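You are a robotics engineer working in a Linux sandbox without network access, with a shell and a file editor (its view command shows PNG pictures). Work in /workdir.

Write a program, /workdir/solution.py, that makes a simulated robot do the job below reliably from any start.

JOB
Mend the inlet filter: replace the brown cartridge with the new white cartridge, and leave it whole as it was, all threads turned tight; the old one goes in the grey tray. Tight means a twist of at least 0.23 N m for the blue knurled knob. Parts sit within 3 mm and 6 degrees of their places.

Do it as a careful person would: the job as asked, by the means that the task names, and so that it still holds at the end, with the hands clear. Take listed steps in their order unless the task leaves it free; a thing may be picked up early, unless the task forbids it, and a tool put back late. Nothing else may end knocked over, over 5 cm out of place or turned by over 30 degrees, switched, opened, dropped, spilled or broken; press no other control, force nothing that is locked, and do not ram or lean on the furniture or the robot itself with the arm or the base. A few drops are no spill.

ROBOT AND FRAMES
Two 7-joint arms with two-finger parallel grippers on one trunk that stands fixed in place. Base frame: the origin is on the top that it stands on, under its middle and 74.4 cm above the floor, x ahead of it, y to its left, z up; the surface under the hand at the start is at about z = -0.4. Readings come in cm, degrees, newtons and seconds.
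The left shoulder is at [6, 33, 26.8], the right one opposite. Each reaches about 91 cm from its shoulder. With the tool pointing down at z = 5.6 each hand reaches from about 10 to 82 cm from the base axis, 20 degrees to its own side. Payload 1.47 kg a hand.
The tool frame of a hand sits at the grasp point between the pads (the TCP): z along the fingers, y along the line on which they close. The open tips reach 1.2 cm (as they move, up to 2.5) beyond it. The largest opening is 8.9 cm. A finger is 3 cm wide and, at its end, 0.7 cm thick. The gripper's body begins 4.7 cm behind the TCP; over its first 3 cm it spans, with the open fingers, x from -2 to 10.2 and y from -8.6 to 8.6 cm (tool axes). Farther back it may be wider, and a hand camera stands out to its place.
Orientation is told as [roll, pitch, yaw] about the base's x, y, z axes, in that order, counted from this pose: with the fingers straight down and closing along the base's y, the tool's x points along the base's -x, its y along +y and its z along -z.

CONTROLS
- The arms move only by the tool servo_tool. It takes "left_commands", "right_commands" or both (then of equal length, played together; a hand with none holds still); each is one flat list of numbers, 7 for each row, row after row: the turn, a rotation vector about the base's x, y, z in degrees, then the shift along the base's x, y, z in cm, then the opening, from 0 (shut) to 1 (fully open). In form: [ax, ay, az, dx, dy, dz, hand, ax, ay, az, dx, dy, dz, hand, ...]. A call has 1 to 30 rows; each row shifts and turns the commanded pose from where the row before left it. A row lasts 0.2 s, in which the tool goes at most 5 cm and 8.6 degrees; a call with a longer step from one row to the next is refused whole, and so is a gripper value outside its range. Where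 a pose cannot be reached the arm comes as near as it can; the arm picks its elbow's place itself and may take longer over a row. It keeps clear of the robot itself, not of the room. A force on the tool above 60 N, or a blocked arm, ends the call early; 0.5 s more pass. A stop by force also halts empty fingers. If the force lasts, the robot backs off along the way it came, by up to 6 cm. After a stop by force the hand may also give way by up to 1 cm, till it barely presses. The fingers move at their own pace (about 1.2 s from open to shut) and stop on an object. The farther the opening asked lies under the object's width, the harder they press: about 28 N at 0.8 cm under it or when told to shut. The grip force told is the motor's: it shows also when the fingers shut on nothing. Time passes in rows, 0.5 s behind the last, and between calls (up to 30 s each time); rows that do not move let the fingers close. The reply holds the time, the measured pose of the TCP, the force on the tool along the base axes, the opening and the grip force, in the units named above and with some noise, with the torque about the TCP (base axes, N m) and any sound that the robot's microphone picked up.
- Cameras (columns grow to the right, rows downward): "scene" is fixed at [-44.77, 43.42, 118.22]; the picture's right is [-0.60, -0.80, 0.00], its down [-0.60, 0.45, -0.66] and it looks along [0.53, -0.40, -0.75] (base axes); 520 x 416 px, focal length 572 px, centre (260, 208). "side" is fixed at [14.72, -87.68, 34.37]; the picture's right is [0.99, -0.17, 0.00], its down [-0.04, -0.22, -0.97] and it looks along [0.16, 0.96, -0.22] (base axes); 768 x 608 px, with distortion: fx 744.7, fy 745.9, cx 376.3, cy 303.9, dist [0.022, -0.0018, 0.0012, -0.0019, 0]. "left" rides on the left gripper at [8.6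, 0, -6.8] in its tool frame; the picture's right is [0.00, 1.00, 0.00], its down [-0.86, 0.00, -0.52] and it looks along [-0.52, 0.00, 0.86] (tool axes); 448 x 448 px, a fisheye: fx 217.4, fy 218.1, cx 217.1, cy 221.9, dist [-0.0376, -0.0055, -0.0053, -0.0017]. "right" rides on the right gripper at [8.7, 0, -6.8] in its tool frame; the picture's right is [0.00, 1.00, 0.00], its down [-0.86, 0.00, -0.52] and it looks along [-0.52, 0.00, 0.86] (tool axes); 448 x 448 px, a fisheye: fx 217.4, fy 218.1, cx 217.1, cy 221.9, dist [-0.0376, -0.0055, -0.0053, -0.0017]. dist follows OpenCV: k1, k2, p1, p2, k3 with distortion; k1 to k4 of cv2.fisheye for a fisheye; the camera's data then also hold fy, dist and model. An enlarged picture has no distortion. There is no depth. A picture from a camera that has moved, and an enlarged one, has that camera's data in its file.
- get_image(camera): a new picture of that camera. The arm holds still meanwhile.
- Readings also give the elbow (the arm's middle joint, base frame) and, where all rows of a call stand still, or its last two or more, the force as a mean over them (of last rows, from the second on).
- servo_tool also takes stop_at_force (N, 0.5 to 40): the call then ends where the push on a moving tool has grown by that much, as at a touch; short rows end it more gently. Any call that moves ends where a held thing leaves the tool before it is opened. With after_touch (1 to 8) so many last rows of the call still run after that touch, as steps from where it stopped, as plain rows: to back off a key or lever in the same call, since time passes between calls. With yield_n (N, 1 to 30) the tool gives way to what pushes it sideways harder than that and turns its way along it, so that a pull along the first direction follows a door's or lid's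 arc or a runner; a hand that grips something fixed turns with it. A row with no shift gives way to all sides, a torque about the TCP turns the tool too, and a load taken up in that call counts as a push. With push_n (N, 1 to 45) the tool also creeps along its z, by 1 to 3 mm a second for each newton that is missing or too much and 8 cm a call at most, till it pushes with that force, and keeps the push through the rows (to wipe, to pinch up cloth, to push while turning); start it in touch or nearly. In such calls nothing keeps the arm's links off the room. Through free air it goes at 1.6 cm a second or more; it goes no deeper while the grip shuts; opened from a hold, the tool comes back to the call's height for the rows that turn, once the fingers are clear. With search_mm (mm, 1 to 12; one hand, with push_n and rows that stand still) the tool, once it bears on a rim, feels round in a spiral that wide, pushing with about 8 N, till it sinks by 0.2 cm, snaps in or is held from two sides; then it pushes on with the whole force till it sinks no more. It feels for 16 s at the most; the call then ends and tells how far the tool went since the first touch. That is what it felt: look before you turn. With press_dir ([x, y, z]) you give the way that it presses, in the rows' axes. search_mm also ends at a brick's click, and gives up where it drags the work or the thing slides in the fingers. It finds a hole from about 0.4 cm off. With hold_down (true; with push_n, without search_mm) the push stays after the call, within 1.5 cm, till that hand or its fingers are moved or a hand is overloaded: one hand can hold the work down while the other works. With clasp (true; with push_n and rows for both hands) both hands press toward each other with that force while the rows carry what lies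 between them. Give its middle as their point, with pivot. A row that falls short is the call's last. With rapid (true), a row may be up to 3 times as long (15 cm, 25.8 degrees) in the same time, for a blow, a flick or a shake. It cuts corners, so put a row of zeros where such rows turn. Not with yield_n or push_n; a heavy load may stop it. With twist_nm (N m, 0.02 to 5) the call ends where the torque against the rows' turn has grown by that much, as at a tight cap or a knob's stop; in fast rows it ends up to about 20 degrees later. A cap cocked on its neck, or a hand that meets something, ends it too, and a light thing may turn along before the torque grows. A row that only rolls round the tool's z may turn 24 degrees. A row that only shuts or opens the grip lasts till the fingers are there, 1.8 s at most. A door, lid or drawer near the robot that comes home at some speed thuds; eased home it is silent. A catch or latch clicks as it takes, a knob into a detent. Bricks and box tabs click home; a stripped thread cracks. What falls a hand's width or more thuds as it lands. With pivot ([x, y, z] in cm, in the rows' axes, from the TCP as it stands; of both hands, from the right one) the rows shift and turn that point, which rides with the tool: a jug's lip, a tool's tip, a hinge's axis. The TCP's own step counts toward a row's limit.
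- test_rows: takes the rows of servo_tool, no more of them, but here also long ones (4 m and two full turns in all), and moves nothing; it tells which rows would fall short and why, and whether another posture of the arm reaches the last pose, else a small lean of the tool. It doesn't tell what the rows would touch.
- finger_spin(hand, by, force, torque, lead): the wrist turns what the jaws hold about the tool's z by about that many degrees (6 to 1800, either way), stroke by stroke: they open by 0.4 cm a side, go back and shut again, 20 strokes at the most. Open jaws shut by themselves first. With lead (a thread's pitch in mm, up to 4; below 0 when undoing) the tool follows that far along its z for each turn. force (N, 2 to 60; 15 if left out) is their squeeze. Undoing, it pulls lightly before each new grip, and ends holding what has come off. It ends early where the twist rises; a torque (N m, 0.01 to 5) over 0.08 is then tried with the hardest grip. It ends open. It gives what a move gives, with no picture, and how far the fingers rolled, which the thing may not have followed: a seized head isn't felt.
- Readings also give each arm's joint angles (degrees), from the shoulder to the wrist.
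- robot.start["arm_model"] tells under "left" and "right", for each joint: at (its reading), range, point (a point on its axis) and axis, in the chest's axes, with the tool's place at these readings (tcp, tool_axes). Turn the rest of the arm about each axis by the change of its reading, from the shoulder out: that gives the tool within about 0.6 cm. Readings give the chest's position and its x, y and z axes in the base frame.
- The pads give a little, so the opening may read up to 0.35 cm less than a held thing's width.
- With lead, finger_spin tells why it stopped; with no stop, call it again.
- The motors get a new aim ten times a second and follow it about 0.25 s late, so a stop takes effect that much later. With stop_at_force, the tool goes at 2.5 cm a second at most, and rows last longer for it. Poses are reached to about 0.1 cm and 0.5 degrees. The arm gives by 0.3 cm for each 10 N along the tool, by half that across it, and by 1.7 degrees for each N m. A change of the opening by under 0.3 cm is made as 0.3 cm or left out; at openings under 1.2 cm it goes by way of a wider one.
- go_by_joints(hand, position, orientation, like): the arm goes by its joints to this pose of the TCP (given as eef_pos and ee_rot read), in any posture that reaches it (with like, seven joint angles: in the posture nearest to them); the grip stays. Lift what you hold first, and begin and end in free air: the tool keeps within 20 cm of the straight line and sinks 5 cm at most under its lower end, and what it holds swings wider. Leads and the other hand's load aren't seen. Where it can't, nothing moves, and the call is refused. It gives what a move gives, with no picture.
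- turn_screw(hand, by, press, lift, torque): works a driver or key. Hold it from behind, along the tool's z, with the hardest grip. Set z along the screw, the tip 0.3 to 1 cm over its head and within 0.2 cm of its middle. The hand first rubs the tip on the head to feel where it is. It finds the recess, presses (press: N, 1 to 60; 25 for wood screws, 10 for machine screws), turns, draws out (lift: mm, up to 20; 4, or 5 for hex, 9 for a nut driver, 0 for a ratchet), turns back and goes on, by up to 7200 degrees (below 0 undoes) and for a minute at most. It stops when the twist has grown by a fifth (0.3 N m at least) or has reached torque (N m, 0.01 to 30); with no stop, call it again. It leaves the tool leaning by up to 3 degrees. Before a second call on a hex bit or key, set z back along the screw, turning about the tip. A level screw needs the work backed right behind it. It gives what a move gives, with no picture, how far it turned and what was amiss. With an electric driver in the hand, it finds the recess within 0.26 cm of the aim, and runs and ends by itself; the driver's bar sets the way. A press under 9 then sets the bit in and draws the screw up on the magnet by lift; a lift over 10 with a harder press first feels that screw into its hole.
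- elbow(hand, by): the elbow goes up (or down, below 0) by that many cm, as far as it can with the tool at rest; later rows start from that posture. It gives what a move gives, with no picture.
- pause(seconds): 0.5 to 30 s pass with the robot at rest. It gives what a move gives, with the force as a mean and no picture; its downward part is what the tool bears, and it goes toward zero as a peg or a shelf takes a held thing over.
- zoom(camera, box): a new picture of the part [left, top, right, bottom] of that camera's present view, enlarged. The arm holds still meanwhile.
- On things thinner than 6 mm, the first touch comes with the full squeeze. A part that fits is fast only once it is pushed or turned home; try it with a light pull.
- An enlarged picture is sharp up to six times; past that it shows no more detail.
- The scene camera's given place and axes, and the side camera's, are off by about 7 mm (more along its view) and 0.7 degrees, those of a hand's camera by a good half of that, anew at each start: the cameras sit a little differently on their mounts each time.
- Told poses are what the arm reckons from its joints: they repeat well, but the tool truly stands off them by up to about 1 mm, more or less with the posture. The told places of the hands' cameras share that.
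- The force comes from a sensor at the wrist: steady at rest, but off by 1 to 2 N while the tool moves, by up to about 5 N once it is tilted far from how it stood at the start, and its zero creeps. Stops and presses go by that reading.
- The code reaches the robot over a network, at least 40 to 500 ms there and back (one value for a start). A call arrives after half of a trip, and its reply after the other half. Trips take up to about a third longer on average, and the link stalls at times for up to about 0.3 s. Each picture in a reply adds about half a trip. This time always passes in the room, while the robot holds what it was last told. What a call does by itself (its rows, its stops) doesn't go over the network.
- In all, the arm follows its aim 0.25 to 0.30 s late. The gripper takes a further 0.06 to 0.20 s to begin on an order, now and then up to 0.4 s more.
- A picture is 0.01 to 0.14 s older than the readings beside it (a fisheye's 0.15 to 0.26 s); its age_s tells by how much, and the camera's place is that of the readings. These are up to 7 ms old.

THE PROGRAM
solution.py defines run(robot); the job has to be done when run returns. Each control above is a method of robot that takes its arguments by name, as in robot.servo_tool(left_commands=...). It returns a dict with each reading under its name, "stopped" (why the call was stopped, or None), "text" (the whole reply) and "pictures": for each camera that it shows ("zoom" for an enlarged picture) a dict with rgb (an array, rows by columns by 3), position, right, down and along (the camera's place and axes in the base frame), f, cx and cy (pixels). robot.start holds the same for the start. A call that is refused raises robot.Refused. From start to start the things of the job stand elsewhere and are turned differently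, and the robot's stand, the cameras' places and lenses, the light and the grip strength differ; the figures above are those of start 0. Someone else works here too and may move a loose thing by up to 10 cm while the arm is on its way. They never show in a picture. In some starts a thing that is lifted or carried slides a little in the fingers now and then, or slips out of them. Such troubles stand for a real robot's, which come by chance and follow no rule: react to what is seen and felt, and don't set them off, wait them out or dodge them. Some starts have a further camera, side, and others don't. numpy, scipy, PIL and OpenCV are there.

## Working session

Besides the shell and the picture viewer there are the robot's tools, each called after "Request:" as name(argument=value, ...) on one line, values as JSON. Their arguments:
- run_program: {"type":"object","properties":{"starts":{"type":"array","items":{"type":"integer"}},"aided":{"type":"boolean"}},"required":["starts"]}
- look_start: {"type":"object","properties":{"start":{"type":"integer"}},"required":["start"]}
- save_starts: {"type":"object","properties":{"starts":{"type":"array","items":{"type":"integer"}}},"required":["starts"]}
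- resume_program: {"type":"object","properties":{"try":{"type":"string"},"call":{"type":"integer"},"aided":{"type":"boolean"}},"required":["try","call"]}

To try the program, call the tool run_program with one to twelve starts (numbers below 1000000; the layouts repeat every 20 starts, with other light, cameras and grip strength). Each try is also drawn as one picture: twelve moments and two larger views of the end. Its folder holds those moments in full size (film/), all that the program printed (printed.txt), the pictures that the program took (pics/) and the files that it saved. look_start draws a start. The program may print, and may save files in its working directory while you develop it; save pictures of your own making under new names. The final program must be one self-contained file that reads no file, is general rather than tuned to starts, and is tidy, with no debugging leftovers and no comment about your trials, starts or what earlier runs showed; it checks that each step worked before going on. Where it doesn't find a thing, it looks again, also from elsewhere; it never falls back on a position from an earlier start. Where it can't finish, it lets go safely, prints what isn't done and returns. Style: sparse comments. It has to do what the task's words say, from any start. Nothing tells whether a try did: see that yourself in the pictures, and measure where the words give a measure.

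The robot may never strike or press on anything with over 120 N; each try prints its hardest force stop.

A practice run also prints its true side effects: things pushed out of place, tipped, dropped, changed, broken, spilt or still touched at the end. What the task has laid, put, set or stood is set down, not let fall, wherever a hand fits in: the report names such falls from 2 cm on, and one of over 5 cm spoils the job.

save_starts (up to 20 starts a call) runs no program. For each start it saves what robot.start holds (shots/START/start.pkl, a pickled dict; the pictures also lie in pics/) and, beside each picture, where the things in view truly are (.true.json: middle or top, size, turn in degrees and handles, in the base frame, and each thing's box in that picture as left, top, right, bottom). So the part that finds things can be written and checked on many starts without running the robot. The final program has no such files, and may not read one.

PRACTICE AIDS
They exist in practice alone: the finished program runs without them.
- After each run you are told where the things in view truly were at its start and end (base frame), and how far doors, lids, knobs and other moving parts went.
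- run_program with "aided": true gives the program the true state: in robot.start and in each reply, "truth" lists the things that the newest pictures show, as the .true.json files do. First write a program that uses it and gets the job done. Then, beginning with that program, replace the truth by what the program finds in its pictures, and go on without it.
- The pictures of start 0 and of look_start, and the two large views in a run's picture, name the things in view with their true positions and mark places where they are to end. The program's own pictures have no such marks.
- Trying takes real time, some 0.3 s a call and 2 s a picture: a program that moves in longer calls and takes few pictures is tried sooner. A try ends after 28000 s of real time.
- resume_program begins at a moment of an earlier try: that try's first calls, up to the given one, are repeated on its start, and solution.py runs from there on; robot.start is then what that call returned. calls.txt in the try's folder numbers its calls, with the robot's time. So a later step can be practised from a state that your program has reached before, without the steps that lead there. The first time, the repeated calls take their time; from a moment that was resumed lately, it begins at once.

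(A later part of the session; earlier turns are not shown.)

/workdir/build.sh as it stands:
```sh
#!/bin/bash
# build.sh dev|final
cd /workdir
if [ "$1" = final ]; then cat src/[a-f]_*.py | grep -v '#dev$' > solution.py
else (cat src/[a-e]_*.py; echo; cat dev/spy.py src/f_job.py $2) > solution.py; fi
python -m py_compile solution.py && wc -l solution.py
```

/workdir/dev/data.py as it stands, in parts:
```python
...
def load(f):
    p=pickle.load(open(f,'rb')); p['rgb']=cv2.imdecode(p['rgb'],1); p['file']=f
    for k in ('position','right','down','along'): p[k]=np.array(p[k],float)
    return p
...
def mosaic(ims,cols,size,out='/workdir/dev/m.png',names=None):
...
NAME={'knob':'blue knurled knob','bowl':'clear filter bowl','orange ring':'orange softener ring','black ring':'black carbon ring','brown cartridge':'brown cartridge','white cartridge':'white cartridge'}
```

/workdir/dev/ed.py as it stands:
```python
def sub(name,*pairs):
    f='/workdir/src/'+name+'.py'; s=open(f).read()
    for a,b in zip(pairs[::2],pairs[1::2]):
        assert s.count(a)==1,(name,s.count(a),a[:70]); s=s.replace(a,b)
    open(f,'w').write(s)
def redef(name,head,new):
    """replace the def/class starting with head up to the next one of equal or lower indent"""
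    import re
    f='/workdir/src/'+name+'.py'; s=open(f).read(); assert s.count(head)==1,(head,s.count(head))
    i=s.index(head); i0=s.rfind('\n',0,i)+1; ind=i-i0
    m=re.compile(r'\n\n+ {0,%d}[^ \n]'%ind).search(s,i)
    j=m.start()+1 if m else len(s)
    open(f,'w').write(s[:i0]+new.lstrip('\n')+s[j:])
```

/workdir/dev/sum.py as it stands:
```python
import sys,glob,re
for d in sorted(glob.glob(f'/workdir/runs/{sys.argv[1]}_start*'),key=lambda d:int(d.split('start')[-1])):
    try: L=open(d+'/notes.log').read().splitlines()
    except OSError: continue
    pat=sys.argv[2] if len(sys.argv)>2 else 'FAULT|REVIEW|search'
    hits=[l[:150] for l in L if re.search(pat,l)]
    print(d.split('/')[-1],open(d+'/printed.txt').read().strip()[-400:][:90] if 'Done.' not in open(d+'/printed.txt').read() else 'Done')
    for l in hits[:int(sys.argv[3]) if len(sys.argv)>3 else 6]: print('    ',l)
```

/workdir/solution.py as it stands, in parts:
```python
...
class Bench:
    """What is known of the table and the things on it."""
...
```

Request:
run_program(starts=[1,2,3,4,6,9,12,13], aided=true)

```text
start 1: the program crashed; ended at 21 s after 12 calls; force stops 0; side effects: none; picture: runs/022_start1/film.png
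truly, at the start (base frame, cm): white cartridge middle [7.3, -7.4, 1.3], turned -131.0 degrees; black carbon ring middle [19.2, 5.8, 7.8], turned -84.0 degrees; orange softener ring middle [19.2, 5.8, 9.8], turned -84.0 degrees; clear filter bowl middle [19.2, 5.8, 6.9], turned -84.0 degrees; blue knurled knob middle [19.2, 5.8, 12.5], turned -84.0 degrees; brown cartridge middle [19.2, 5.8, 4.8], turned -84.0 degrees; scrap top [31.5, -17.0, -0.1], turned 159.0 degrees; leaflet middle [58.2, -1.3, 12.8], turned -84.0 degrees; grey tray middle [31.5, -17.0, 1.0], turned 159.0 degrees
truly, at the end (base frame, cm): white cartridge middle [7.3, -7.4, 1.3], turned -131.0 degrees; black carbon ring middle [19.2, 5.8, 7.8], turned -84.0 degrees; clear filter bowl middle [19.2, 5.8, 6.9], turned -84.0 degrees; blue knurled knob middle [19.2, 5.8, 12.5], turned -84.0 degrees; brown cartridge middle [19.2, 5.8, 4.8], turned -84.0 degrees; scrap top [31.5, -17.0, -0.1], turned 159.0 degrees; grey tray middle [31.5, -17.0, 1.0], turned 159.0 degrees; leaflet middle [58.2, -1.3, 12.8], turned -84.0 degrees
Traceback (most recent call last):
  File "solution.py", line 1128, in run
    for step in (job.prepare, job.survey, job.gauge): job.persist(step)
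                                                      ~~~~~~~~~~~^^^^^^
  File "solution.py", line 1078, in persist
    if step(*parts):
       ~~~~^^^^^^^^
  File "solution.py", line 679, in survey
    self.bench = Bench(views)
                 ~~~~~^^^^^^^
TypeError: Bench.__init__() missing 1 required positional argument: 'table'

start 2: the program crashed; ended at 20 s after 12 calls; force stops 0; side effects: none; picture: runs/022_start2/film.png
truly, at the start (base frame, cm): white cartridge middle [13.5, -2.9, 1.3], turned 114.0 degrees; black carbon ring middle [15.5, 14.6, 7.8], turned -87.0 degrees; orange softener ring middle [15.5, 14.6, 9.9], turned -87.0 degrees; clear filter bowl middle [15.5, 14.6, 7.0], turned -87.0 degrees; blue knurled knob middle [15.5, 14.6, 12.8], turned -149.0 degrees; brown cartridge middle [15.5, 14.6, 4.8], turned -87.0 degrees; scrap top [19.4, -17.3, -0.1], turned -87.0 degrees; leaflet middle [41.0, 24.6, 12.8], turned -106.0 degrees; grey tray middle [19.4, -17.3, 1.0], turned -87.0 degrees
truly, at the end (base frame, cm): white cartridge middle [13.5, -2.9, 1.3], turned 114.0 degrees; black carbon ring middle [15.5, 14.6, 7.8], turned -87.0 degrees; orange softener ring middle [15.5, 14.6, 9.9], turned -87.0 degrees; clear filter bowl middle [15.5, 14.6, 7.0], turned -87.0 degrees; blue knurled knob middle [15.5, 14.6, 12.8], turned -149.0 degrees; brown cartridge middle [15.5, 14.6, 4.8], turned -87.0 degrees; scrap top [19.4, -17.3, -0.1], turned -87.0 degrees; leaflet middle [41.0, 24.6, 12.8], turned -106.0 degrees; grey tray middle [19.4, -17.3, 1.0], turned -87.0 degrees
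Traceback (most recent call last):
  File "solution.py", line 1128, in run
    for step in (job.prepare, job.survey, job.gauge): job.persist(step)
                                                      ~~~~~~~~~~~^^^^^^
  File "solution.py", line 1078, in persist
    if step(*parts):
       ~~~~^^^^^^^^
  File "solution.py", line 679, in survey
    self.bench = Bench(views)
                 ~~~~~^^^^^^^
TypeError: Bench.__init__() missing 1 required positional argument: 'table'

start 3: the program crashed; ended at 21 s after 12 calls; force stops 0; side effects: none; picture: runs/022_start3/film.png
truly, at the start (base frame, cm): white cartridge middle [36.5, 10.7, 1.6], turned -46.0 degrees; black carbon ring middle [19.2, 14.9, 8.1], turned -85.0 degrees; orange softener ring middle [19.2, 14.9, 10.2], turned -85.0 degrees; clear filter bowl middle [19.2, 14.9, 7.3], turned -85.0 degrees; blue knurled knob middle [19.2, 14.9, 13.0], turned 34.0 degrees; brown cartridge middle [19.2, 14.9, 5.1], turned -85.0 degrees; scrap top [24.3, -16.7, 0.2], turned -85.0 degrees; leaflet middle [57.7, 6.0, 13.1], turned -82.0 degrees; grey tray middle [24.3, -16.7, 1.3], turned -85.0 degrees
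truly, at the end (base frame, cm): white cartridge middle [36.5, 10.7, 1.6], turned -46.0 degrees; black carbon ring middle [19.2, 14.9, 8.1], turned -85.0 degrees; orange softener ring middle [19.2, 14.9, 10.2], turned -85.0 degrees; clear filter bowl middle [19.2, 14.9, 7.3], turned -85.0 degrees; blue knurled knob middle [19.2, 14.9, 13.0], turned 34.0 degrees; brown cartridge middle [19.2, 14.9, 5.1], turned -85.0 degrees; scrap top [24.3, -16.7, 0.2], turned -85.0 degrees; grey tray middle [24.3, -16.7, 1.3], turned -85.0 degrees; leaflet middle [57.7, 6.0, 13.1], turned -82.0 degrees
Traceback (most recent call last):
  File "solution.py", line 1128, in run
    for step in (job.prepare, job.survey, job.gauge): job.persist(step)
                                                      ~~~~~~~~~~~^^^^^^
  File "solution.py", line 1078, in persist
    if step(*parts):
       ~~~~^^^^^^^^
  File "solution.py", line 679, in survey
    self.bench = Bench(views)
                 ~~~~~^^^^^^^
TypeError: Bench.__init__() missing 1 required positional argument: 'table'

start 4: the program crashed; ended at 22 s after 12 calls; force stops 0; side effects: none; picture: runs/022_start4/film.png
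truly, at the start (base frame, cm): white cartridge middle [33.9, 11.6, 0.9], turned 82.0 degrees; black carbon ring middle [19.8, 10.2, 7.4], turned -95.0 degrees; orange softener ring middle [19.8, 10.2, 9.4], turned -95.0 degrees; clear filter bowl middle [19.8, 10.2, 6.5], turned -95.0 degrees; blue knurled knob middle [19.8, 10.2, 12.1], turned -95.0 degrees; brown cartridge middle [19.8, 10.2, 4.4], turned -95.0 degrees; scrap top [19.0, -21.8, -0.5], turned -95.0 degrees; leaflet middle [53.1, -0.6, 12.3], turned -91.0 degrees; grey tray middle [19.0, -21.8, 0.6], turned -95.0 degrees
truly, at the end (base frame, cm): white cartridge middle [33.9, 11.6, 0.9], turned 82.0 degrees; black carbon ring middle [19.8, 10.2, 7.4], turned -95.0 degrees; orange softener ring middle [19.8, 10.2, 9.4], turned -95.0 degrees; clear filter bowl middle [19.8, 10.2, 6.5], turned -95.0 degrees; blue knurled knob middle [19.8, 10.2, 12.1], turned -95.0 degrees; brown cartridge middle [19.8, 10.2, 4.4], turned -95.0 degrees; scrap top [19.0, -21.8, -0.5], turned -95.0 degrees; leaflet middle [53.1, -0.6, 12.3], turned -91.0 degrees; grey tray middle [19.0, -21.8, 0.6], turned -95.0 degrees
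Traceback (most recent call last):
  File "solution.py", line 1128, in run
    for step in (job.prepare, job.survey, job.gauge): job.persist(step)
                                                      ~~~~~~~~~~~^^^^^^
  File "solution.py", line 1078, in persist
    if step(*parts):
       ~~~~^^^^^^^^
  File "solution.py", line 679, in survey
    self.bench = Bench(views)
                 ~~~~~^^^^^^^
TypeError: Bench.__init__() missing 1 required positional argument: 'table'

start 6: the program crashed; ended at 20 s after 12 calls; force stops 0; side effects: none; picture: runs/022_start6/film.png
truly, at the start (base frame, cm): white cartridge middle [11.1, 16.8, 1.7], turned -143.0 degrees; black carbon ring middle [23.8, 12.1, 8.2], turned -89.0 degrees; orange softener ring middle [23.8, 12.1, 10.2], turned -89.0 degrees; clear filter bowl middle [23.8, 12.1, 7.3], turned -89.0 degrees; blue knurled knob middle [23.8, 12.1, 12.9], turned -89.0 degrees; brown cartridge middle [23.8, 12.1, 5.2], turned -89.0 degrees; scrap top [26.3, -19.9, 0.3], turned -89.0 degrees; leaflet middle [53.9, 8.9, 13.1], turned -75.0 degrees; grey tray middle [26.3, -19.9, 1.4], turned -89.0 degrees
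truly, at the end (base frame, cm): white cartridge middle [11.1, 16.8, 1.7], turned -143.0 degrees; black carbon ring middle [23.8, 12.1, 8.2], turned -89.0 degrees; orange softener ring middle [23.8, 12.1, 10.2], turned -89.0 degrees; clear filter bowl middle [23.8, 12.1, 7.3], turned -89.0 degrees; blue knurled knob middle [23.8, 12.1, 12.9], turned -89.0 degrees; brown cartridge middle [23.8, 12.1, 5.2], turned -89.0 degrees; scrap top [26.3, -19.9, 0.3], turned -89.0 degrees; leaflet middle [53.9, 8.9, 13.1], turned -75.0 degrees; grey tray middle [26.3, -19.9, 1.4], turned -89.0 degrees
Traceback (most recent call last):
  File "solution.py", line 1128, in run
    for step in (job.prepare, job.survey, job.gauge): job.persist(step)
                                                      ~~~~~~~~~~~^^^^^^
  File "solution.py", line 1078, in persist
    if step(*parts):
       ~~~~^^^^^^^^
  File "solution.py", line 679, in survey
    self.bench = Bench(views)
                 ~~~~~^^^^^^^
TypeError: Bench.__init__() missing 1 required positional argument: 'table'

start 9: the program crashed; ended at 25 s after 12 calls; force stops 0; side effects: none; picture: runs/022_start9/film.png
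truly, at the start (base frame, cm): white cartridge middle [23.8, -1.5, 1.5], turned 64.0 degrees; black carbon ring middle [22.3, 13.4, 8.0], turned -90.0 degrees; orange softener ring middle [22.3, 13.4, 10.0], turned -90.0 degrees; clear filter bowl middle [22.3, 13.4, 7.1], turned -90.0 degrees; blue knurled knob middle [22.3, 13.4, 12.8], turned -132.0 degrees; brown cartridge middle [22.3, 13.4, 5.0], turned -90.0 degrees; scrap top [24.4, -18.6, 0.1], turned -90.0 degrees; leaflet middle [46.8, 1.2, 12.9], turned -75.0 degrees; grey tray middle [24.4, -18.6, 1.2], turned -90.0 degrees
truly, at the end (base frame, cm): white cartridge middle [23.8, -1.5, 1.5], turned 64.0 degrees; black carbon ring middle [22.3, 13.4, 8.0], turned -90.0 degrees; orange softener ring middle [22.3, 13.4, 10.0], turned -90.0 degrees; clear filter bowl middle [22.3, 13.4, 7.1], turned -90.0 degrees; blue knurled knob middle [22.3, 13.4, 12.8], turned -132.0 degrees; brown cartridge middle [22.3, 13.4, 5.0], turned -90.0 degrees; scrap top [24.4, -18.6, 0.1], turned -90.0 degrees; leaflet middle [46.8, 1.2, 12.9], turned -75.0 degrees; grey tray middle [24.4, -18.6, 1.2], turned -90.0 degrees
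Traceback (most recent call last):
  File "solution.py", line 1128, in run
    for step in (job.prepare, job.survey, job.gauge): job.persist(step)
                                                      ~~~~~~~~~~~^^^^^^
  File "solution.py", line 1078, in persist
    if step(*parts):
       ~~~~^^^^^^^^
  File "solution.py", line 679, in survey
    self.bench = Bench(views)
                 ~~~~~^^^^^^^
TypeError: Bench.__init__() missing 1 required positional argument: 'table'

start 12: the program crashed; ended at 20 s after 12 calls; force stops 0; side effects: none; picture: runs/022_start12/film.png
truly, at the start (base frame, cm): white cartridge middle [14.9, 12.5, 0.9], turned 42.0 degrees; black carbon ring middle [21.9, 4.7, 7.4], turned -95.0 degrees; clear filter bowl middle [21.9, 4.7, 6.5], turned -95.0 degrees; blue knurled knob middle [21.9, 4.7, 12.2], turned -139.0 degrees; brown cartridge middle [21.9, 4.7, 4.4], turned -95.0 degrees; scrap top [21.7, -16.9, -0.5], turned 155.0 degrees; grey tray middle [21.7, -16.9, 0.6], turned 155.0 degrees; leaflet middle [62.1, -0.9, 12.3], turned -94.0 degrees
truly, at the end (base frame, cm): white cartridge middle [14.9, 12.5, 0.9], turned 42.0 degrees; black carbon ring middle [21.9, 4.7, 7.4], turned -95.0 degrees; clear filter bowl middle [21.9, 4.7, 6.5], turned -95.0 degrees; blue knurled knob middle [21.9, 4.7, 12.2], turned -139.0 degrees; brown cartridge middle [21.9, 4.7, 4.4], turned -95.0 degrees; scrap top [21.7, -16.9, -0.5], turned 155.0 degrees; grey tray middle [21.7, -16.9, 0.6], turned 155.0 degrees; leaflet middle [62.1, -0.9, 12.3], turned -94.0 degrees
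Traceback (most recent call last):
  File "solution.py", line 1128, in run
    for step in (job.prepare, job.survey, job.gauge): job.persist(step)
                                                      ~~~~~~~~~~~^^^^^^
  File "solution.py", line 1078, in persist
    if step(*parts):
       ~~~~^^^^^^^^
  File "solution.py", line 679, in survey
    self.bench = Bench(views)
                 ~~~~~^^^^^^^
TypeError: Bench.__init__() missing 1 required positional argument: 'table'

start 13: the program crashed; ended at 25 s after 12 calls; force stops 0; side effects: none; picture: runs/022_start13/film.png
truly, at the start (base frame, cm): white cartridge middle [25.3, 25.9, 1.6], turned -79.0 degrees; black carbon ring middle [19.6, 16.1, 8.1], turned -84.0 degrees; orange softener ring middle [19.6, 16.1, 10.1], turned -84.0 degrees; clear filter bowl middle [19.6, 16.1, 7.2], turned -84.0 degrees; blue knurled knob middle [19.6, 16.1, 12.8], turned 96.0 degrees; brown cartridge middle [19.6, 16.1, 5.1], turned -84.0 degrees; scrap top [34.8, 2.0, 0.2], turned -49.0 degrees; grey tray middle [34.8, 2.0, 1.3], turned -49.0 degrees; leaflet middle [55.7, 24.0, 13.0], turned -88.0 degrees; white vinegar jug middle [57.7, 76.7, 12.3], turned -77.0 degrees
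truly, at the end (base frame, cm): white cartridge middle [25.3, 25.9, 1.6], turned -79.0 degrees; black carbon ring middle [19.6, 16.1, 8.1], turned -84.0 degrees; orange softener ring middle [19.6, 16.1, 10.1], turned -84.0 degrees; clear filter bowl middle [19.6, 16.1, 7.2], turned -84.0 degrees; blue knurled knob middle [19.6, 16.1, 12.8], turned 96.0 degrees; brown cartridge middle [19.6, 16.1, 5.1], turned -84.0 degrees; scrap top [34.8, 2.0, 0.2], turned -49.0 degrees; grey tray middle [34.8, 2.0, 1.3], turned -49.0 degrees
Traceback (most recent call last):
  File "solution.py", line 1128, in run
    for step in (job.prepare, job.survey, job.gauge): job.persist(step)
                                                      ~~~~~~~~~~~^^^^^^
  File "solution.py", line 1078, in persist
    if step(*parts):
       ~~~~^^^^^^^^
  File "solution.py", line 679, in survey
    self.bench = Bench(views)
                 ~~~~~^^^^^^^
TypeError: Bench.__init__() missing 1 required positional argument: 'table'
```

```bash
cd /workdir/dev && python -c "
from ed import *
sub('f_job','self.bench = Bench(views)','self.bench = Bench(views, 0.0)')" && cat > lint.py <<'EOF'
import ast,sys,builtins,symtable
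s=open('/workdir/solution.py').read(); t=ast.parse(s)
defs={}
for n in t.body:
    if isinstance(n,ast.FunctionDef): defs.setdefault(n.name,[]).append((n,0))
    if isinstance(n,ast.ClassDef):
        for m in n.body:
            if isinstance(m,ast.FunctionDef): defs.setdefault(n.name if m.name=='__init__' else '.'+m.name,[]).append((m,1))
for c in ast.walk(t):
    if isinstance(c,ast.Call):
        k=c.func.id if isinstance(c.func,ast.Name) else '.'+c.func.attr if isinstance(c.func,ast.Attribute) else None
        if k in defs and not any(isinstance(a,ast.Starred) for a in c.args):
            def ok(d,skip):
                a=[x.arg for x in d.args.args][skip:]; need=a[:len(a)-len(d.args.defaults)]; kw=[x.arg for x in c.keywords]
                return (len(c.args)<=len(a) or d.args.vararg) and all(x in kw for x in need[len(c.args):]) and (d.args.kwarg or all(x in a[len(c.args):] for x in kw if x))
            if not any(ok(*d) for d in defs[k]): print('ARGS',c.lineno,k)
top=symtable.symtable(s,'s','exec'); g={x.get_name() for x in top.get_symbols() if x.is_assigned() or x.is_imported() or x.is_namespace()}|set(dir(builtins))
def walk(tb):
    for x in tb.get_symbols():
        if x.is_global() and x.get_name() not in g: print('UNDEF',tb.get_name(),x.get_name())
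    for c in tb.get_children(): walk(c)
walk(top)
attrs={n.attr for n in ast.walk(t) if isinstance(n,ast.Attribute) and isinstance(n.ctx,ast.Store)}|{k[1:] for k in defs}|{n.target.id for n in ast.walk(t) if isinstance(n,ast.AnnAssign)}
for n in ast.walk(t):
    if isinstance(n,ast.Attribute) and ast.unparse(n.value) in('self','arm','bench','job','self.arm','self.bench','part','pose') and n.attr not in attrs: print('ATTR',n.lineno,n.attr)
if 'Spy' not in s:
    used={n.id for n in ast.walk(t) if isinstance(n,ast.Name) and isinstance(n.ctx,ast.Load)}|{n.attr for n in ast.walk(t) if isinstance(n,ast.Attribute) and isinstance(n.ctx,ast.Load)}
    print('unused',[x for x in (g-set(dir(builtins)))|{k.lstrip('.') for k in defs} if x not in used])
    for f in ast.walk(t):
        if isinstance(f,ast.FunctionDef):
            st={n.id for n in ast.walk(f) if isinstance(n,ast.Name) and isinstance(n.ctx,ast.Store)}|{a.arg for a in f.args.args}; ld={n.id for n in ast.walk(f) if isinstance(n,ast.Name) and isinstance(n.ctx,ast.Load)}
            if st-ld-{'_','self'}: print('unused local',f.name,st-ld-{'_','self'})
    print('long',[i+1 for i,l in enumerate(s.splitlines()) if len(l)>120])
EOF
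cd .. && echo 'python dev/lint.py' >> build.sh && ./build.sh final && ./build.sh dev dev/drops.py
```

```text
1064 solution.py
unused ['run', 'circle']
long [646]
1153 solution.py
```

Request:
run_program(starts=[1,2,3,4,6,9,12,13], aided=true)

```text
start 1: the program ran to its end; ended at 439 s after 242 calls; force stops 0; side effects: none; picture: runs/023_start1/film.png
truly, at the start (base frame, cm): white cartridge middle [7.3, -7.4, 1.3], turned -131.0 degrees; black carbon ring middle [19.2, 5.8, 7.8], turned -84.0 degrees; orange softener ring middle [19.2, 5.8, 9.8], turned -84.0 degrees; clear filter bowl middle [19.2, 5.8, 6.9], turned -84.0 degrees; blue knurled knob middle [19.2, 5.8, 12.5], turned -84.0 degrees; brown cartridge middle [19.2, 5.8, 4.8], turned -84.0 degrees; scrap top [31.5, -17.0, -0.1], turned 159.0 degrees; leaflet middle [58.2, -1.3, 12.8], turned -84.0 degrees; grey tray middle [31.5, -17.0, 1.0], turned 159.0 degrees
truly, at the end (base frame, cm):

start 2: the program ran to its end; ended at 395 s after 283 calls; force stops 0; side effects: none; picture: runs/023_start2/film.png
truly, at the start (base frame, cm): white cartridge middle [13.5, -2.9, 1.3], turned 114.0 degrees; black carbon ring middle [15.5, 14.6, 7.8], turned -87.0 degrees; orange softener ring middle [15.5, 14.6, 9.9], turned -87.0 degrees; clear filter bowl middle [15.5, 14.6, 7.0], turned -87.0 degrees; blue knurled knob middle [15.5, 14.6, 12.8], turned -149.0 degrees; brown cartridge middle [15.5, 14.6, 4.8], turned -87.0 degrees; scrap top [19.4, -17.3, -0.1], turned -87.0 degrees; leaflet middle [41.0, 24.6, 12.8], turned -106.0 degrees; grey tray middle [19.4, -17.3, 1.0], turned -87.0 degrees
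truly, at the end (base frame, cm):

start 3: the program ran to its end; ended at 439 s after 261 calls; force stops 0; side effects: wf old was dropped, not set down; picture: runs/023_start3/film.png
truly, at the start (base frame, cm): white cartridge middle [36.5, 10.7, 1.6], turned -46.0 degrees; black carbon ring middle [19.2, 14.9, 8.1], turned -85.0 degrees; orange softener ring middle [19.2, 14.9, 10.2], turned -85.0 degrees; clear filter bowl middle [19.2, 14.9, 7.3], turned -85.0 degrees; blue knurled knob middle [19.2, 14.9, 13.0], turned 34.0 degrees; brown cartridge middle [19.2, 14.9, 5.1], turned -85.0 degrees; scrap top [24.3, -16.7, 0.2], turned -85.0 degrees; leaflet middle [57.7, 6.0, 13.1], turned -82.0 degrees; grey tray middle [24.3, -16.7, 1.3], turned -85.0 degrees
truly, at the end (base frame, cm): white cartridge middle [16.4, 3.8, 1.6], turned -159.0 degrees; black carbon ring middle [35.8, 32.6, 1.0], turned 126.0 degrees; orange softener ring middle [30.4, 30.2, 0.7], turned 81.0 degrees; clear filter bowl middle [26.4, 9.3, 2.6], turned 175.0 degrees; blue knurled knob middle [28.7, 20.5, 0.7], turned -73.0 degrees; brown cartridge middle [25.1, 16.5, 1.6], turned -130.0 degrees; scrap top [24.3, -16.7, 0.2], turned -85.0 degrees; grey tray middle [24.3, -16.7, 1.3], turned -85.0 degrees; leaflet middle [57.7, 6.0, 13.1], turned -82.0 degrees

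start 4: the program ran to its end; ended at 457 s after 317 calls; force stops 0; side effects: none; picture: runs/023_start4/film.png
truly, at the start (base frame, cm): white cartridge middle [33.9, 11.6, 0.9], turned 82.0 degrees; black carbon ring middle [19.8, 10.2, 7.4], turned -95.0 degrees; orange softener ring middle [19.8, 10.2, 9.4], turned -95.0 degrees; clear filter bowl middle [19.8, 10.2, 6.5], turned -95.0 degrees; blue knurled knob middle [19.8, 10.2, 12.1], turned -95.0 degrees; brown cartridge middle [19.8, 10.2, 4.4], turned -95.0 degrees; scrap top [19.0, -21.8, -0.5], turned -95.0 degrees; leaflet middle [53.1, -0.6, 12.3], turned -91.0 degrees; grey tray middle [19.0, -21.8, 0.6], turned -95.0 degrees
truly, at the end (base frame, cm): white cartridge middle [27.3, 19.8, 0.9], turned 48.0 degrees; black carbon ring middle [27.6, 14.3, 0.3], turned -170.0 degrees; orange softener ring middle [33.0, 7.6, -0.1], turned 127.0 degrees; clear filter bowl middle [23.8, -3.0, 1.9], turned 166.0 degrees; blue knurled knob middle [14.0, -4.8, 0.0], turned -100.0 degrees; brown cartridge middle [40.4, -15.6, 1.2], turned 87.0 degrees; scrap top [19.0, -21.8, -0.5], turned -95.0 degrees; leaflet middle [53.1, -0.6, 12.3], turned -91.0 degrees; grey tray middle [19.0, -21.8, 0.6], turned -95.0 degrees

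start 6: the program ran to its end; ended at 454 s after 276 calls; force stops 0; side effects: none; picture: runs/023_start6/film.png
truly, at the start (base frame, cm): white cartridge middle [11.1, 16.8, 1.7], turned -143.0 degrees; black carbon ring middle [23.8, 12.1, 8.2], turned -89.0 degrees; orange softener ring middle [23.8, 12.1, 10.2], turned -89.0 degrees; clear filter bowl middle [23.8, 12.1, 7.3], turned -89.0 degrees; blue knurled knob middle [23.8, 12.1, 12.9], turned -89.0 degrees; brown cartridge middle [23.8, 12.1, 5.2], turned -89.0 degrees; scrap top [26.3, -19.9, 0.3], turned -89.0 degrees; leaflet middle [53.9, 8.9, 13.1], turned -75.0 degrees; grey tray middle [26.3, -19.9, 1.4], turned -89.0 degrees
truly, at the end (base frame, cm): white cartridge middle [22.3, -6.0, 1.7], turned -131.0 degrees; black carbon ring middle [15.5, 2.2, 1.1], turned -111.0 degrees; orange softener ring middle [16.9, 7.1, 0.7], turned 78.0 degrees; clear filter bowl middle [30.8, 0.8, 2.7], turned -74.0 degrees; blue knurled knob middle [37.3, 10.9, 0.8], turned 1.0 degrees; brown cartridge middle [31.1, 17.6, 1.7], turned -125.0 degrees; scrap top [26.3, -19.9, 0.3], turned -89.0 degrees; leaflet middle [53.9, 8.9, 13.1], turned -75.0 degrees; grey tray middle [26.3, -19.9, 1.4], turned -89.0 degrees

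start 9: the program ran to its end; ended at 522 s after 265 calls; force stops 0; side effects: none; picture: runs/023_start9/film.png
truly, at the start (base frame, cm): white cartridge middle [23.8, -1.5, 1.5], turned 64.0 degrees; black carbon ring middle [22.3, 13.4, 8.0], turned -90.0 degrees; orange softener ring middle [22.3, 13.4, 10.0], turned -90.0 degrees; clear filter bowl middle [22.3, 13.4, 7.1], turned -90.0 degrees; blue knurled knob middle [22.3, 13.4, 12.8], turned -132.0 degrees; brown cartridge middle [22.3, 13.4, 5.0], turned -90.0 degrees; scrap top [24.4, -18.6, 0.1], turned -90.0 degrees; leaflet middle [46.8, 1.2, 12.9], turned -75.0 degrees; grey tray middle [24.4, -18.6, 1.2], turned -90.0 degrees
truly, at the end (base frame, cm): white cartridge middle [31.0, -5.4, 1.8], turned 130.0 degrees; black carbon ring middle [35.8, 26.0, 0.9], turned -62.0 degrees; orange softener ring middle [9.6, 11.3, 0.5], turned 36.0 degrees; clear filter bowl middle [25.2, 38.2, 2.5], turned -162.0 degrees; blue knurled knob middle [29.1, 24.9, 0.6], turned -124.0 degrees; brown cartridge middle [31.7, 8.8, 1.8], turned 151.0 degrees; scrap top [24.5, -18.7, 0.1], turned -90.0 degrees; leaflet middle [46.8, 1.2, 12.9], turned -75.0 degrees; grey tray middle [24.5, -18.7, 1.2], turned -90.0 degrees

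start 12: the program ran to its end; ended at 432 s after 257 calls; force stops 0; side effects: none; picture: runs/023_start12/film.png
truly, at the start (base frame, cm): white cartridge middle [14.9, 12.5, 0.9], turned 42.0 degrees; black carbon ring middle [21.9, 4.7, 7.4], turned -95.0 degrees; clear filter bowl middle [21.9, 4.7, 6.5], turned -95.0 degrees; blue knurled knob middle [21.9, 4.7, 12.2], turned -139.0 degrees; brown cartridge middle [21.9, 4.7, 4.4], turned -95.0 degrees; scrap top [21.7, -16.9, -0.5], turned 155.0 degrees; grey tray middle [21.7, -16.9, 0.6], turned 155.0 degrees; leaflet middle [62.1, -0.9, 12.3], turned -94.0 degrees
truly, at the end (base frame, cm): white cartridge middle [36.6, -2.0, 1.2], turned 67.0 degrees; black carbon ring middle [18.8, 13.8, 0.3], turned -140.0 degrees; orange softener ring middle [46.8, -3.2, -0.1], turned -101.0 degrees; clear filter bowl middle [38.6, 9.1, 1.9], turned 1.0 degrees; blue knurled knob middle [31.7, 17.9, 0.0], turned -97.0 degrees; brown cartridge middle [28.1, -7.1, 0.9], turned -50.0 degrees; scrap top [21.7, -16.9, -0.5], turned 155.0 degrees; grey tray middle [21.7, -16.9, 0.6], turned 155.0 degrees; leaflet middle [62.1, -0.9, 12.3], turned -94.0 degrees

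start 13: the program ran to its end; ended at 477 s after 261 calls; force stops 0; side effects: none; picture: runs/023_start13/film.png
truly, at the start (base frame, cm): white cartridge middle [25.3, 25.9, 1.6], turned -79.0 degrees; black carbon ring middle [19.6, 16.1, 8.1], turned -84.0 degrees; orange softener ring middle [19.6, 16.1, 10.1], turned -84.0 degrees; clear filter bowl middle [19.6, 16.1, 7.2], turned -84.0 degrees; blue knurled knob middle [19.6, 16.1, 12.8], turned 96.0 degrees; brown cartridge middle [19.6, 16.1, 5.1], turned -84.0 degrees; scrap top [34.8, 2.0, 0.2], turned -49.0 degrees; grey tray middle [34.8, 2.0, 1.3], turned -49.0 degrees; leaflet middle [55.7, 24.0, 13.0], turned -88.0 degrees; white vinegar jug middle [57.7, 76.7, 12.3], turned -77.0 degrees
truly, at the end (base frame, cm):
```

```bash
cd /workdir && python dev/sum.py 023 'DROP|FAULT|CIRCLE' 30 | cut -c1-100 | awk '/DROP/{d=$0; next} /CIRCLE/{sub(/.*CIRCLE [a-z ]*/,""); print d, $0; next} {print}'; python dev/sum.py 023 'survey white' 30 | cut -c1-80 | grep -v _start; cd dev; cat > t_drop.py <<'EOF'
from data import *
import sys
def cases(run='023'):
    for d in sorted(glob.glob(f'/workdir/runs/{run}_start*'),key=lambda d:int(d.split('start')[-1])):
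        for l in open(d+'/notes.log'):
            if ' OVER ' in l: no=int(l.split()[0])
            if ' CIRCLE ' in l:
                n=int(l.split()[0]); name=l.split('CIRCLE ')[1].split(' (')[0]
                z=[f for f in sorted(glob.glob(d+'/p*_zoom.pkl')) if no<int(f.split('/p')[-1][:3])<=n]
                yield d.split('start')[-1],name,f'{d}/p{no:03d}_left.pkl',z,d
if __name__=='__main__':
    ims=[];names=[]
    for s,name,o,z,d in cases():
        t=load(z[-1])['truth'][NAME[name]]
        if name in sys.argv[1:] and t['tilt']>5:
            for f in [o]+z: ims.append(load(f)['rgb']); names.append(f'{s} {t["tilt"]}')
    mosaic(ims[:32],8,200,names=names)
EOF
python t_drop.py bowl
```

```text
023_start1 
     93 DROP knob False -55.0 [23.   20.   -0.59] ([23.1, 20.0, 5.4], 55) ([23.1, 20.0, 5.4], 55)
     124 DROP bowl False -55.0 [23.   22.   -0.59] ([19.2, 5.8, 6.9], 0) ([19.2, 5.8, 6.9], 0)
     154 DROP orange ring False -70.0 [31.    5.   -0.59] ([19.2, 5.8, 9.8], 0) ([19.2, 5.8, 9.8], 0)
     170 FAULT black ring there is no clear way
     198 DROP brown cartridge False -85.0 [23.   20.   -0.59] ([19.2, 5.8, 4.8], 0) ([19.2, 5.8, 4.8], 0)
     228 DROP white cartridge False -55.0 [30.    0.   -0.59] ([7.3, -7.4, 1.3], 0) ([7.3, -7.4, 1.3], 0)
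023_start2 
     77 DROP knob True 0.0 [18.63 17.68 -0.55] ([22.4, 21.7, 0.4], 0) ([22.4, 21.7, 0.4], 0)
     109 DROP bowl False -55.0 [23.    0.   -0.55] ([23.4, 1.0, 2.4], 90) ([23.4, 1.0, 2.4], 90)
     146 FAULT orange ring a pose was out of reach
     179 DROP black ring False -85.0 [34.   -4.   -0.55] ([33.9, -4.0, 5.5], 85) ([33.9, -4.0, 5.5], 85)
     229 FAULT brown cartridge there is no clear way
     253 DROP white cartridge False -55.0 [22.   46.   -0.55] ([12.2, -4.2, 1.3], 0) ([12.2, -4.2, 1.3], 0)
023_start3 
     94 DROP knob False -85.0 [27.   23.   -0.28] ([28.7, 20.5, 0.7], 180) ([28.7, 20.5, 0.7], 180)
     124 DROP bowl False -55.0 [29.    4.   -0.28] ([26.0, 9.4, 2.7], 90) ([26.0, 9.4, 2.7], 90)
     155 DROP orange ring False -70.0 [26.   28.   -0.28] ([30.4, 30.2, 0.7], 180) ([30.4, 30.2, 0.7], 180)
     185 DROP black ring False -70.0 [36.   24.   -0.28] ([35.8, 32.6, 1.0], 180) ([35.8, 32.6, 1.0], 180)
     215 DROP brown cartridge True 0.0 [24.9  16.56 -0.28] ([25.1, 16.5, 1.6], 0) ([25.1, 16.5, 1.6], 0)
     247 DROP white cartridge False -85.0 [17.    0.   -0.28] ([16.4, 3.8, 1.6], 0) ([16.4, 3.8, 1.6], 0)
023_start4 
     99 DROP knob False -55.0 [16. -5. -1.] ([14.0, -4.8, 0.0], 0) ([14.0, -4.8, 0.0], 0)
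     129 DROP bowl False -55.0 [24. -6. -1.] ([23.8, -3.0, 1.9], 90) ([23.8, -3.0, 1.9], 90)
     159 DROP orange ring False -70.0 [34.  3. -1.] ([33.0, 7.6, -0.1], 180) ([33.0, 7.6, -0.1], 180)
     192 DROP black ring True 0.0 [23.87 14.1  -1.  ] ([27.6, 14.3, 0.3], 0) ([27.6, 14.3, 0.3], 0)
     285 FAULT brown cartridge there is no clear way
     303 DROP white cartridge False -70.0 [27. 23. -1.] ([27.3, 19.8, 0.9], 0) ([27.3, 19.8, 0.9], 0)
023_start6 
     92 DROP knob True 0.0 [28.55  9.72 -0.17] ([37.3, 10.9, 0.8], 180) ([37.3, 10.9, 0.8], 180)
     122 DROP bowl False -70.0 [32.    2.   -0.17] ([30.8, 0.8, 2.7], 90) ([30.8, 0.8, 2.7], 90)
     156 DROP orange ring False -85.0 [16.    4.   -0.17] ([16.9, 7.1, 0.7], 0) ([16.9, 7.1, 0.7], 0)
     186 DROP black ring False -70.0 [18.   -2.   -0.17] ([15.5, 2.2, 1.1], 180) ([15.5, 2.2, 1.1], 180)
     217 DROP brown cartridge False -70.0 [32.   21.   -0.17] ([31.1, 17.6, 1.7], 0) ([31.1, 17.6, 1.7], 0)
     258 DROP white cartridge False -85.0 [20.   -5.   -0.17] ([22.3, -6.0, 1.7], 0) ([22.3, -6.0, 1.7], 0)
023_start9 
     102 FAULT knob there is no clear way
     125 DROP bowl False -55.0 [27.   35.   -0.42] ([25.2, 38.2, 2.5], 90) ([25.2, 38.2, 2.5], 90)
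     157 DROP orange ring True 0.0 [19.13 13.28 -0.42] ([9.6, 11.3, 0.5], 0) ([9.6, 11.3, 0.5], 0)
     187 DROP black ring False -55.0 [36.   29.   -0.42] ([35.8, 26.0, 0.9], 0) ([35.8, 26.0, 0.9], 0)
     219 DROP brown cartridge False -55.0 [29.    4.   -0.42] ([31.7, 8.8, 1.8], 90) ([31.7, 8.8, 1.8], 90)
     251 DROP white cartridge False -85.0 [28.    0.   -0.42] ([31.0, -5.4, 1.8], 90) ([31.0, -5.4, 1.8], 90)
023_start12 
     91 DROP knob False -55.0 [27.   19.   -1.01] ([31.7, 17.9, 0.0], 180) ([31.7, 17.9, 0.0], 180)
     121 DROP bowl False -70.0 [33.    8.   -1.01] ([38.6, 9.1, 1.9], 90) ([38.6, 9.1, 1.9], 90)
     151 DROP orange ring True 0.0 [26.6   1.78 -1.01] ([46.8, -3.2, -0.1], 0) ([46.8, -3.2, -0.1], 0)
     183 DROP black ring False -85.0 [23.   21.   -1.01] ([18.8, 13.8, 0.3], 0) ([18.8, 13.8, 0.3], 0)
     213 DROP brown cartridge False -55.0 [29.   -5.   -1.01] ([28.1, -7.1, 0.9], 0) ([28.1, -7.1, 0.9], 0)
     243 DROP white cartridge True 0.0 [24.82  3.4  -1.01] ([36.6, -2.0, 1.2], 90) ([36.6, -2.0, 1.2], 90)
023_start13 
     96 DROP knob False -70.0 [31.   20.   -0.31] ([32.1, 15.0, 0.7], 180) ([32.1, 15.0, 0.7], 180)
     126 DROP bowl False -55.0 [35.   25.   -0.31] ([35.3, 29.3, 2.6], 90) ([35.3, 29.3, 2.6], 90)
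     156 DROP orange ring True 0.0 [23.26 16.7  -0.31] ([35.5, 21.6, 0.6], 180) ([35.5, 21.6, 0.6], 180)
     186 DROP black ring False -55.0 [21.    0.   -0.31] ([23.9, 2.3, 1.0], 180) ([23.9, 2.3, 1.0], 180)
     217 DROP brown cartridge False -55.0 [16.    2.   -0.31] ([15.9, 2.1, 6.2], 55) ([15.9, 2.1, 6.2], 55)
     247 DROP white cartridge False -70.0 [16.    0.   -0.31] ([25.3, 25.9, 1.6], 0) ([25.3, 25.9, 1.6], 0)
     12 survey white cartridge [0.75 0.33 0.15 0.11 0.18]
     25 survey white cartridge [0.75 0.14 0.21 0.14 0.1 ]
     12 survey white cartridge [0.75]
     25 survey white cartridge [0.75]
     12 survey white cartridge [0.97 0.39 0.27 0.19 0.27]
     25 survey white cartridge [0.87 0.15]
     12 survey white cartridge [0.83 0.26]
     25 survey white cartridge [1.   0.21 0.13]
     12 survey white cartridge [0.78 0.24]
     25 survey white cartridge [0.93 0.33]
     12 survey white cartridge [1.   0.24 0.17]
     25 survey white cartridge [1.   0.21]
     12 survey white cartridge [0.95 0.4  0.11 0.29]
     25 survey white cartridge [0.95 0.41 0.28 0.12 0.12]
     12 survey white cartridge [0.82 0.34 0.1  0.23]
     25 survey white cartridge [0.95 0.37 0.09 0.27]
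```

View /workdir/dev/m.png

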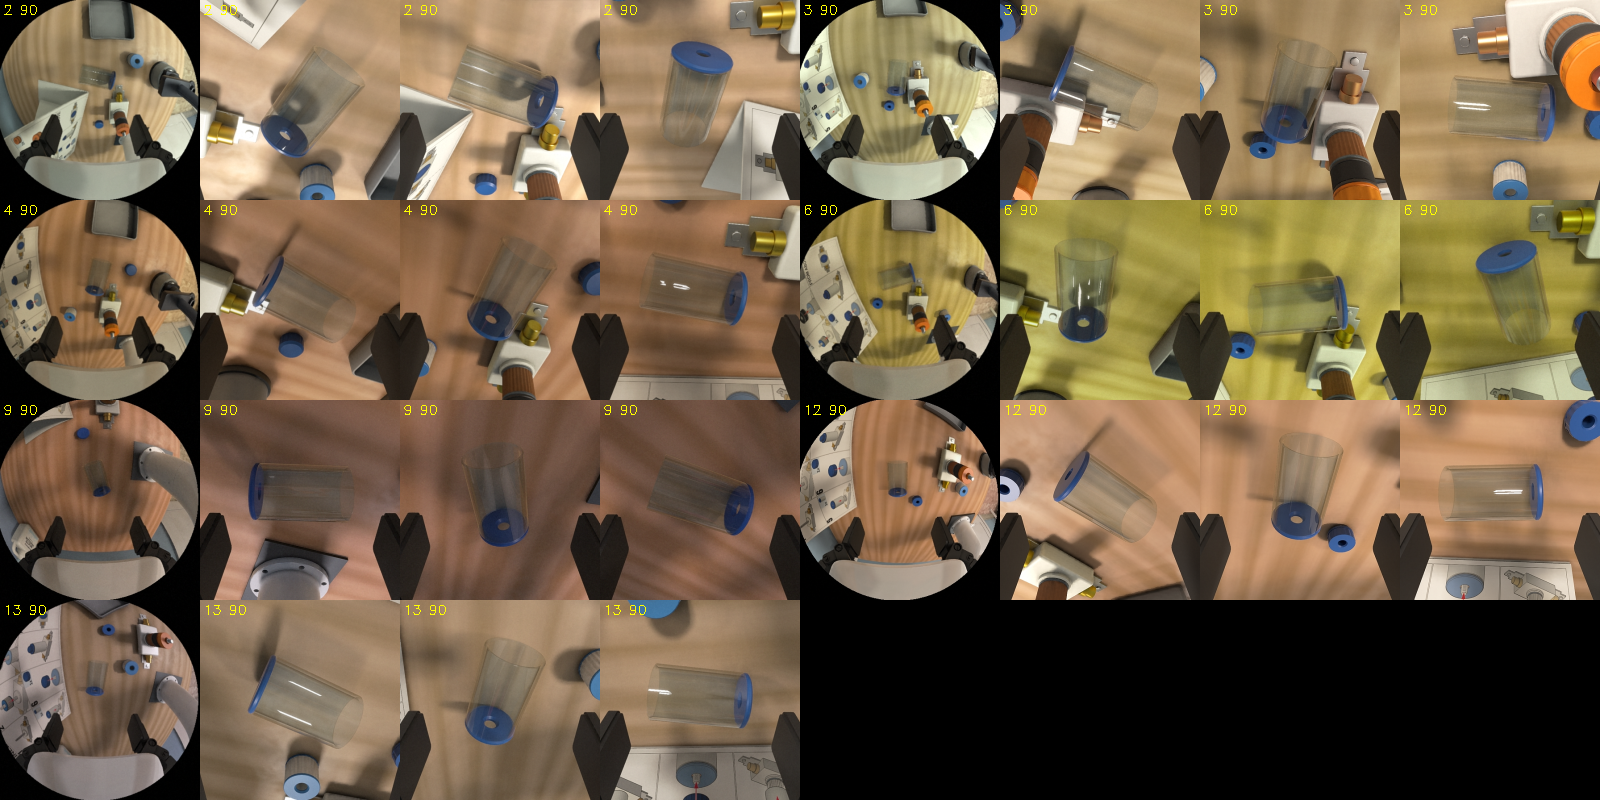

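```bash
cd /workdir && sed -n '86,94p' runs/023_start1/calls.log | cut -c1-200; sed -n '143,147p' runs/023_start2/calls.log | cut -c1-250; grep -c test_rows runs/023_start4/calls.log; sed -n '226,229p;283,285p' runs/023_start4/calls.log | cut -c1-220; sed -n '99,102p' runs/023_start9/calls.log | cut -c1-220; cd dev; python -c "
from t_drop import *
ims=[];names=[]
for s,name,o,z,d in cases():
    if (s,name) in (('1','knob'),('2','black ring'),('13','brown cartridge'),('9','brown cartridge'),('9','white cartridge'),('12','white cartridge'),('3','knob'),('12','knob')):
        for f in [o]+z: ims.append(load(f)['rgb']); names.append(f'{s} {name}')
mosaic(ims,8,200,names=names)"
```

```text
86 test_rows {'left_commands': 21} left hand would fall short: row 10, 11, 12, 13, 14, 15, 16, 17, 18, 19 (row 10: joint 2, 4 at its end (1 is at
87 test_rows {'left_commands': 29} every row is in reach
88 servo_tool 28 t 192.2 [24.56, 20.84, 6.49] [0.2, 55.1, 30.1] F [0.1, -0.3, 0.3] T [0.06, -0.02, -0.01] w 3.55 27.6 E [13. 62. 23.] J7 -93.0  
89 servo_tool 3 t 193.9 [24.56, 20.85, 6.49] [0.2, 55.1, 30.1] F [0.1, -0.2, 0.5] T [0.05, -0.02, 0.01] w 5.07 0.0 E [13. 62. 23.] J7 -93.0  
90 pause 3 t 197.5 [24.56, 20.85, 6.49] [0.2, 55.1, 30.1] F [0.0, -0.3, 0.5] T [0.06, -0.04, 0.01] w 5.07 0.1 E [13. 62. 23.] J7 -93.0  
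91 test_rows {'left_commands': 19} every row is in reach
92 servo_tool 18 t 202.0 [23.14, 19.92, 21.49] [0.2, 0.2, 90.0] F [-0.1, 0.3, 0.7] T [-0.05, -0.02, 0.0] w 8.88 0.0 E [ 6. 59. 41.] J7 -18.2  
93 get_image {'camera': 'left'} 
94 test_rows {'left_commands': 5} every row is in reach
143 test_rows {'left_commands': 18} left hand would fall short: row 5, 6, 7, 8, 9, 10, 11, 12, 13, 14, 15, 16 (row 5: joint 2, 4 at its end (1 is 
144 test_rows {'left_commands': 25} left hand would fall short: row 8, 9, 10, 11 (row 8: joint 2, 4 at its end (1 is at the shoulder); short by 1.
145 test_rows {'left_commands': 17} every row is in reach
146 servo_tool 30 t 237.4 [20.77, 26.1, 18.38] [0.0, 37.5, -161.5] F [-0.1, -0.1, -0.2] T [0.03, -0.02, 0.01] w 4.12 24.3 E [23. 57. 28.] J7 127.9  {'left hand out of reach, approached as far as the arm can': "row 12 (row 12: the arm would meet the r
147 test_rows {'left_commands': 16} left hand would fall short: row 2, 3, 4, 5, 6, 7, 8, 9, 10, 11, 12, 13, 14, 15, 16 (row 2: the arm would meet 
108
226 test_rows {'left_commands': 17} left hand would fall short: row 9, 10, 11, 12, 13, 14 (row 9: joint 6 at its end (1 is at the shoulder); short
227 test_rows {'left_commands': 24} left hand would fall short: row 12, 13, 14, 15, 16, 18, 19, 20, 21 (row 12: joint 6 at its end (1 is at the sh
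228 test_rows {'left_commands': 16} left hand would fall short: row 6, 7, 8, 9, 10, 11, 12, 13, 14, 15, 16 (row 6: joint 6, 7 at its end (1 is at 
229 test_rows {'left_commands': 12} left hand would fall short: row 5, 6, 7, 8 (row 5: joint 6 at its end (1 is at the shoulder); short by 0.5 cm 
283 test_rows {'left_commands': 14} left hand would fall short: row 3, 4, 5, 6, 8, 9, 10, 11 (row 3: joint 6 at its end (1 is at the shoulder); sh
284 test_rows {'left_commands': 19} left hand would fall short: row 3, 4, 5, 6, 7, 8, 9, 10, 11, 12, 13, 14 (row 3: joint 6 at its end (1 is at th
285 test_rows {'left_commands': 17} left hand would fall short: row 2, 3, 4, 5, 6, 7, 8, 9 (row 2: joint 6 at its end (1 is at the shoulder); shor
99 test_rows {'left_commands': 28} left hand would fall short: row 10, 11, 12, 13, 14, 15, 16, 17, 18, 19, 20 (row 10: joint 2, 4 at its end (1 i
100 test_rows {'left_commands': 19} left hand would fall short: row 8, 9, 10, 11, 12, 13, 14, 15, 16, 17 (row 8: joint 4 at its end (1 is at the s
101 test_rows {'left_commands': 21} left hand would fall short: row 9, 10, 11, 12, 13, 14, 15, 16, 17, 18, 19 (row 9: joint 4 at its end (1 is at 
102 test_rows {'left_commands': 21} left hand would fall short: row 7 (row 7: joint 2, 4 at its end (1 is at the shoulder); short by 1.1 cm and 14
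```

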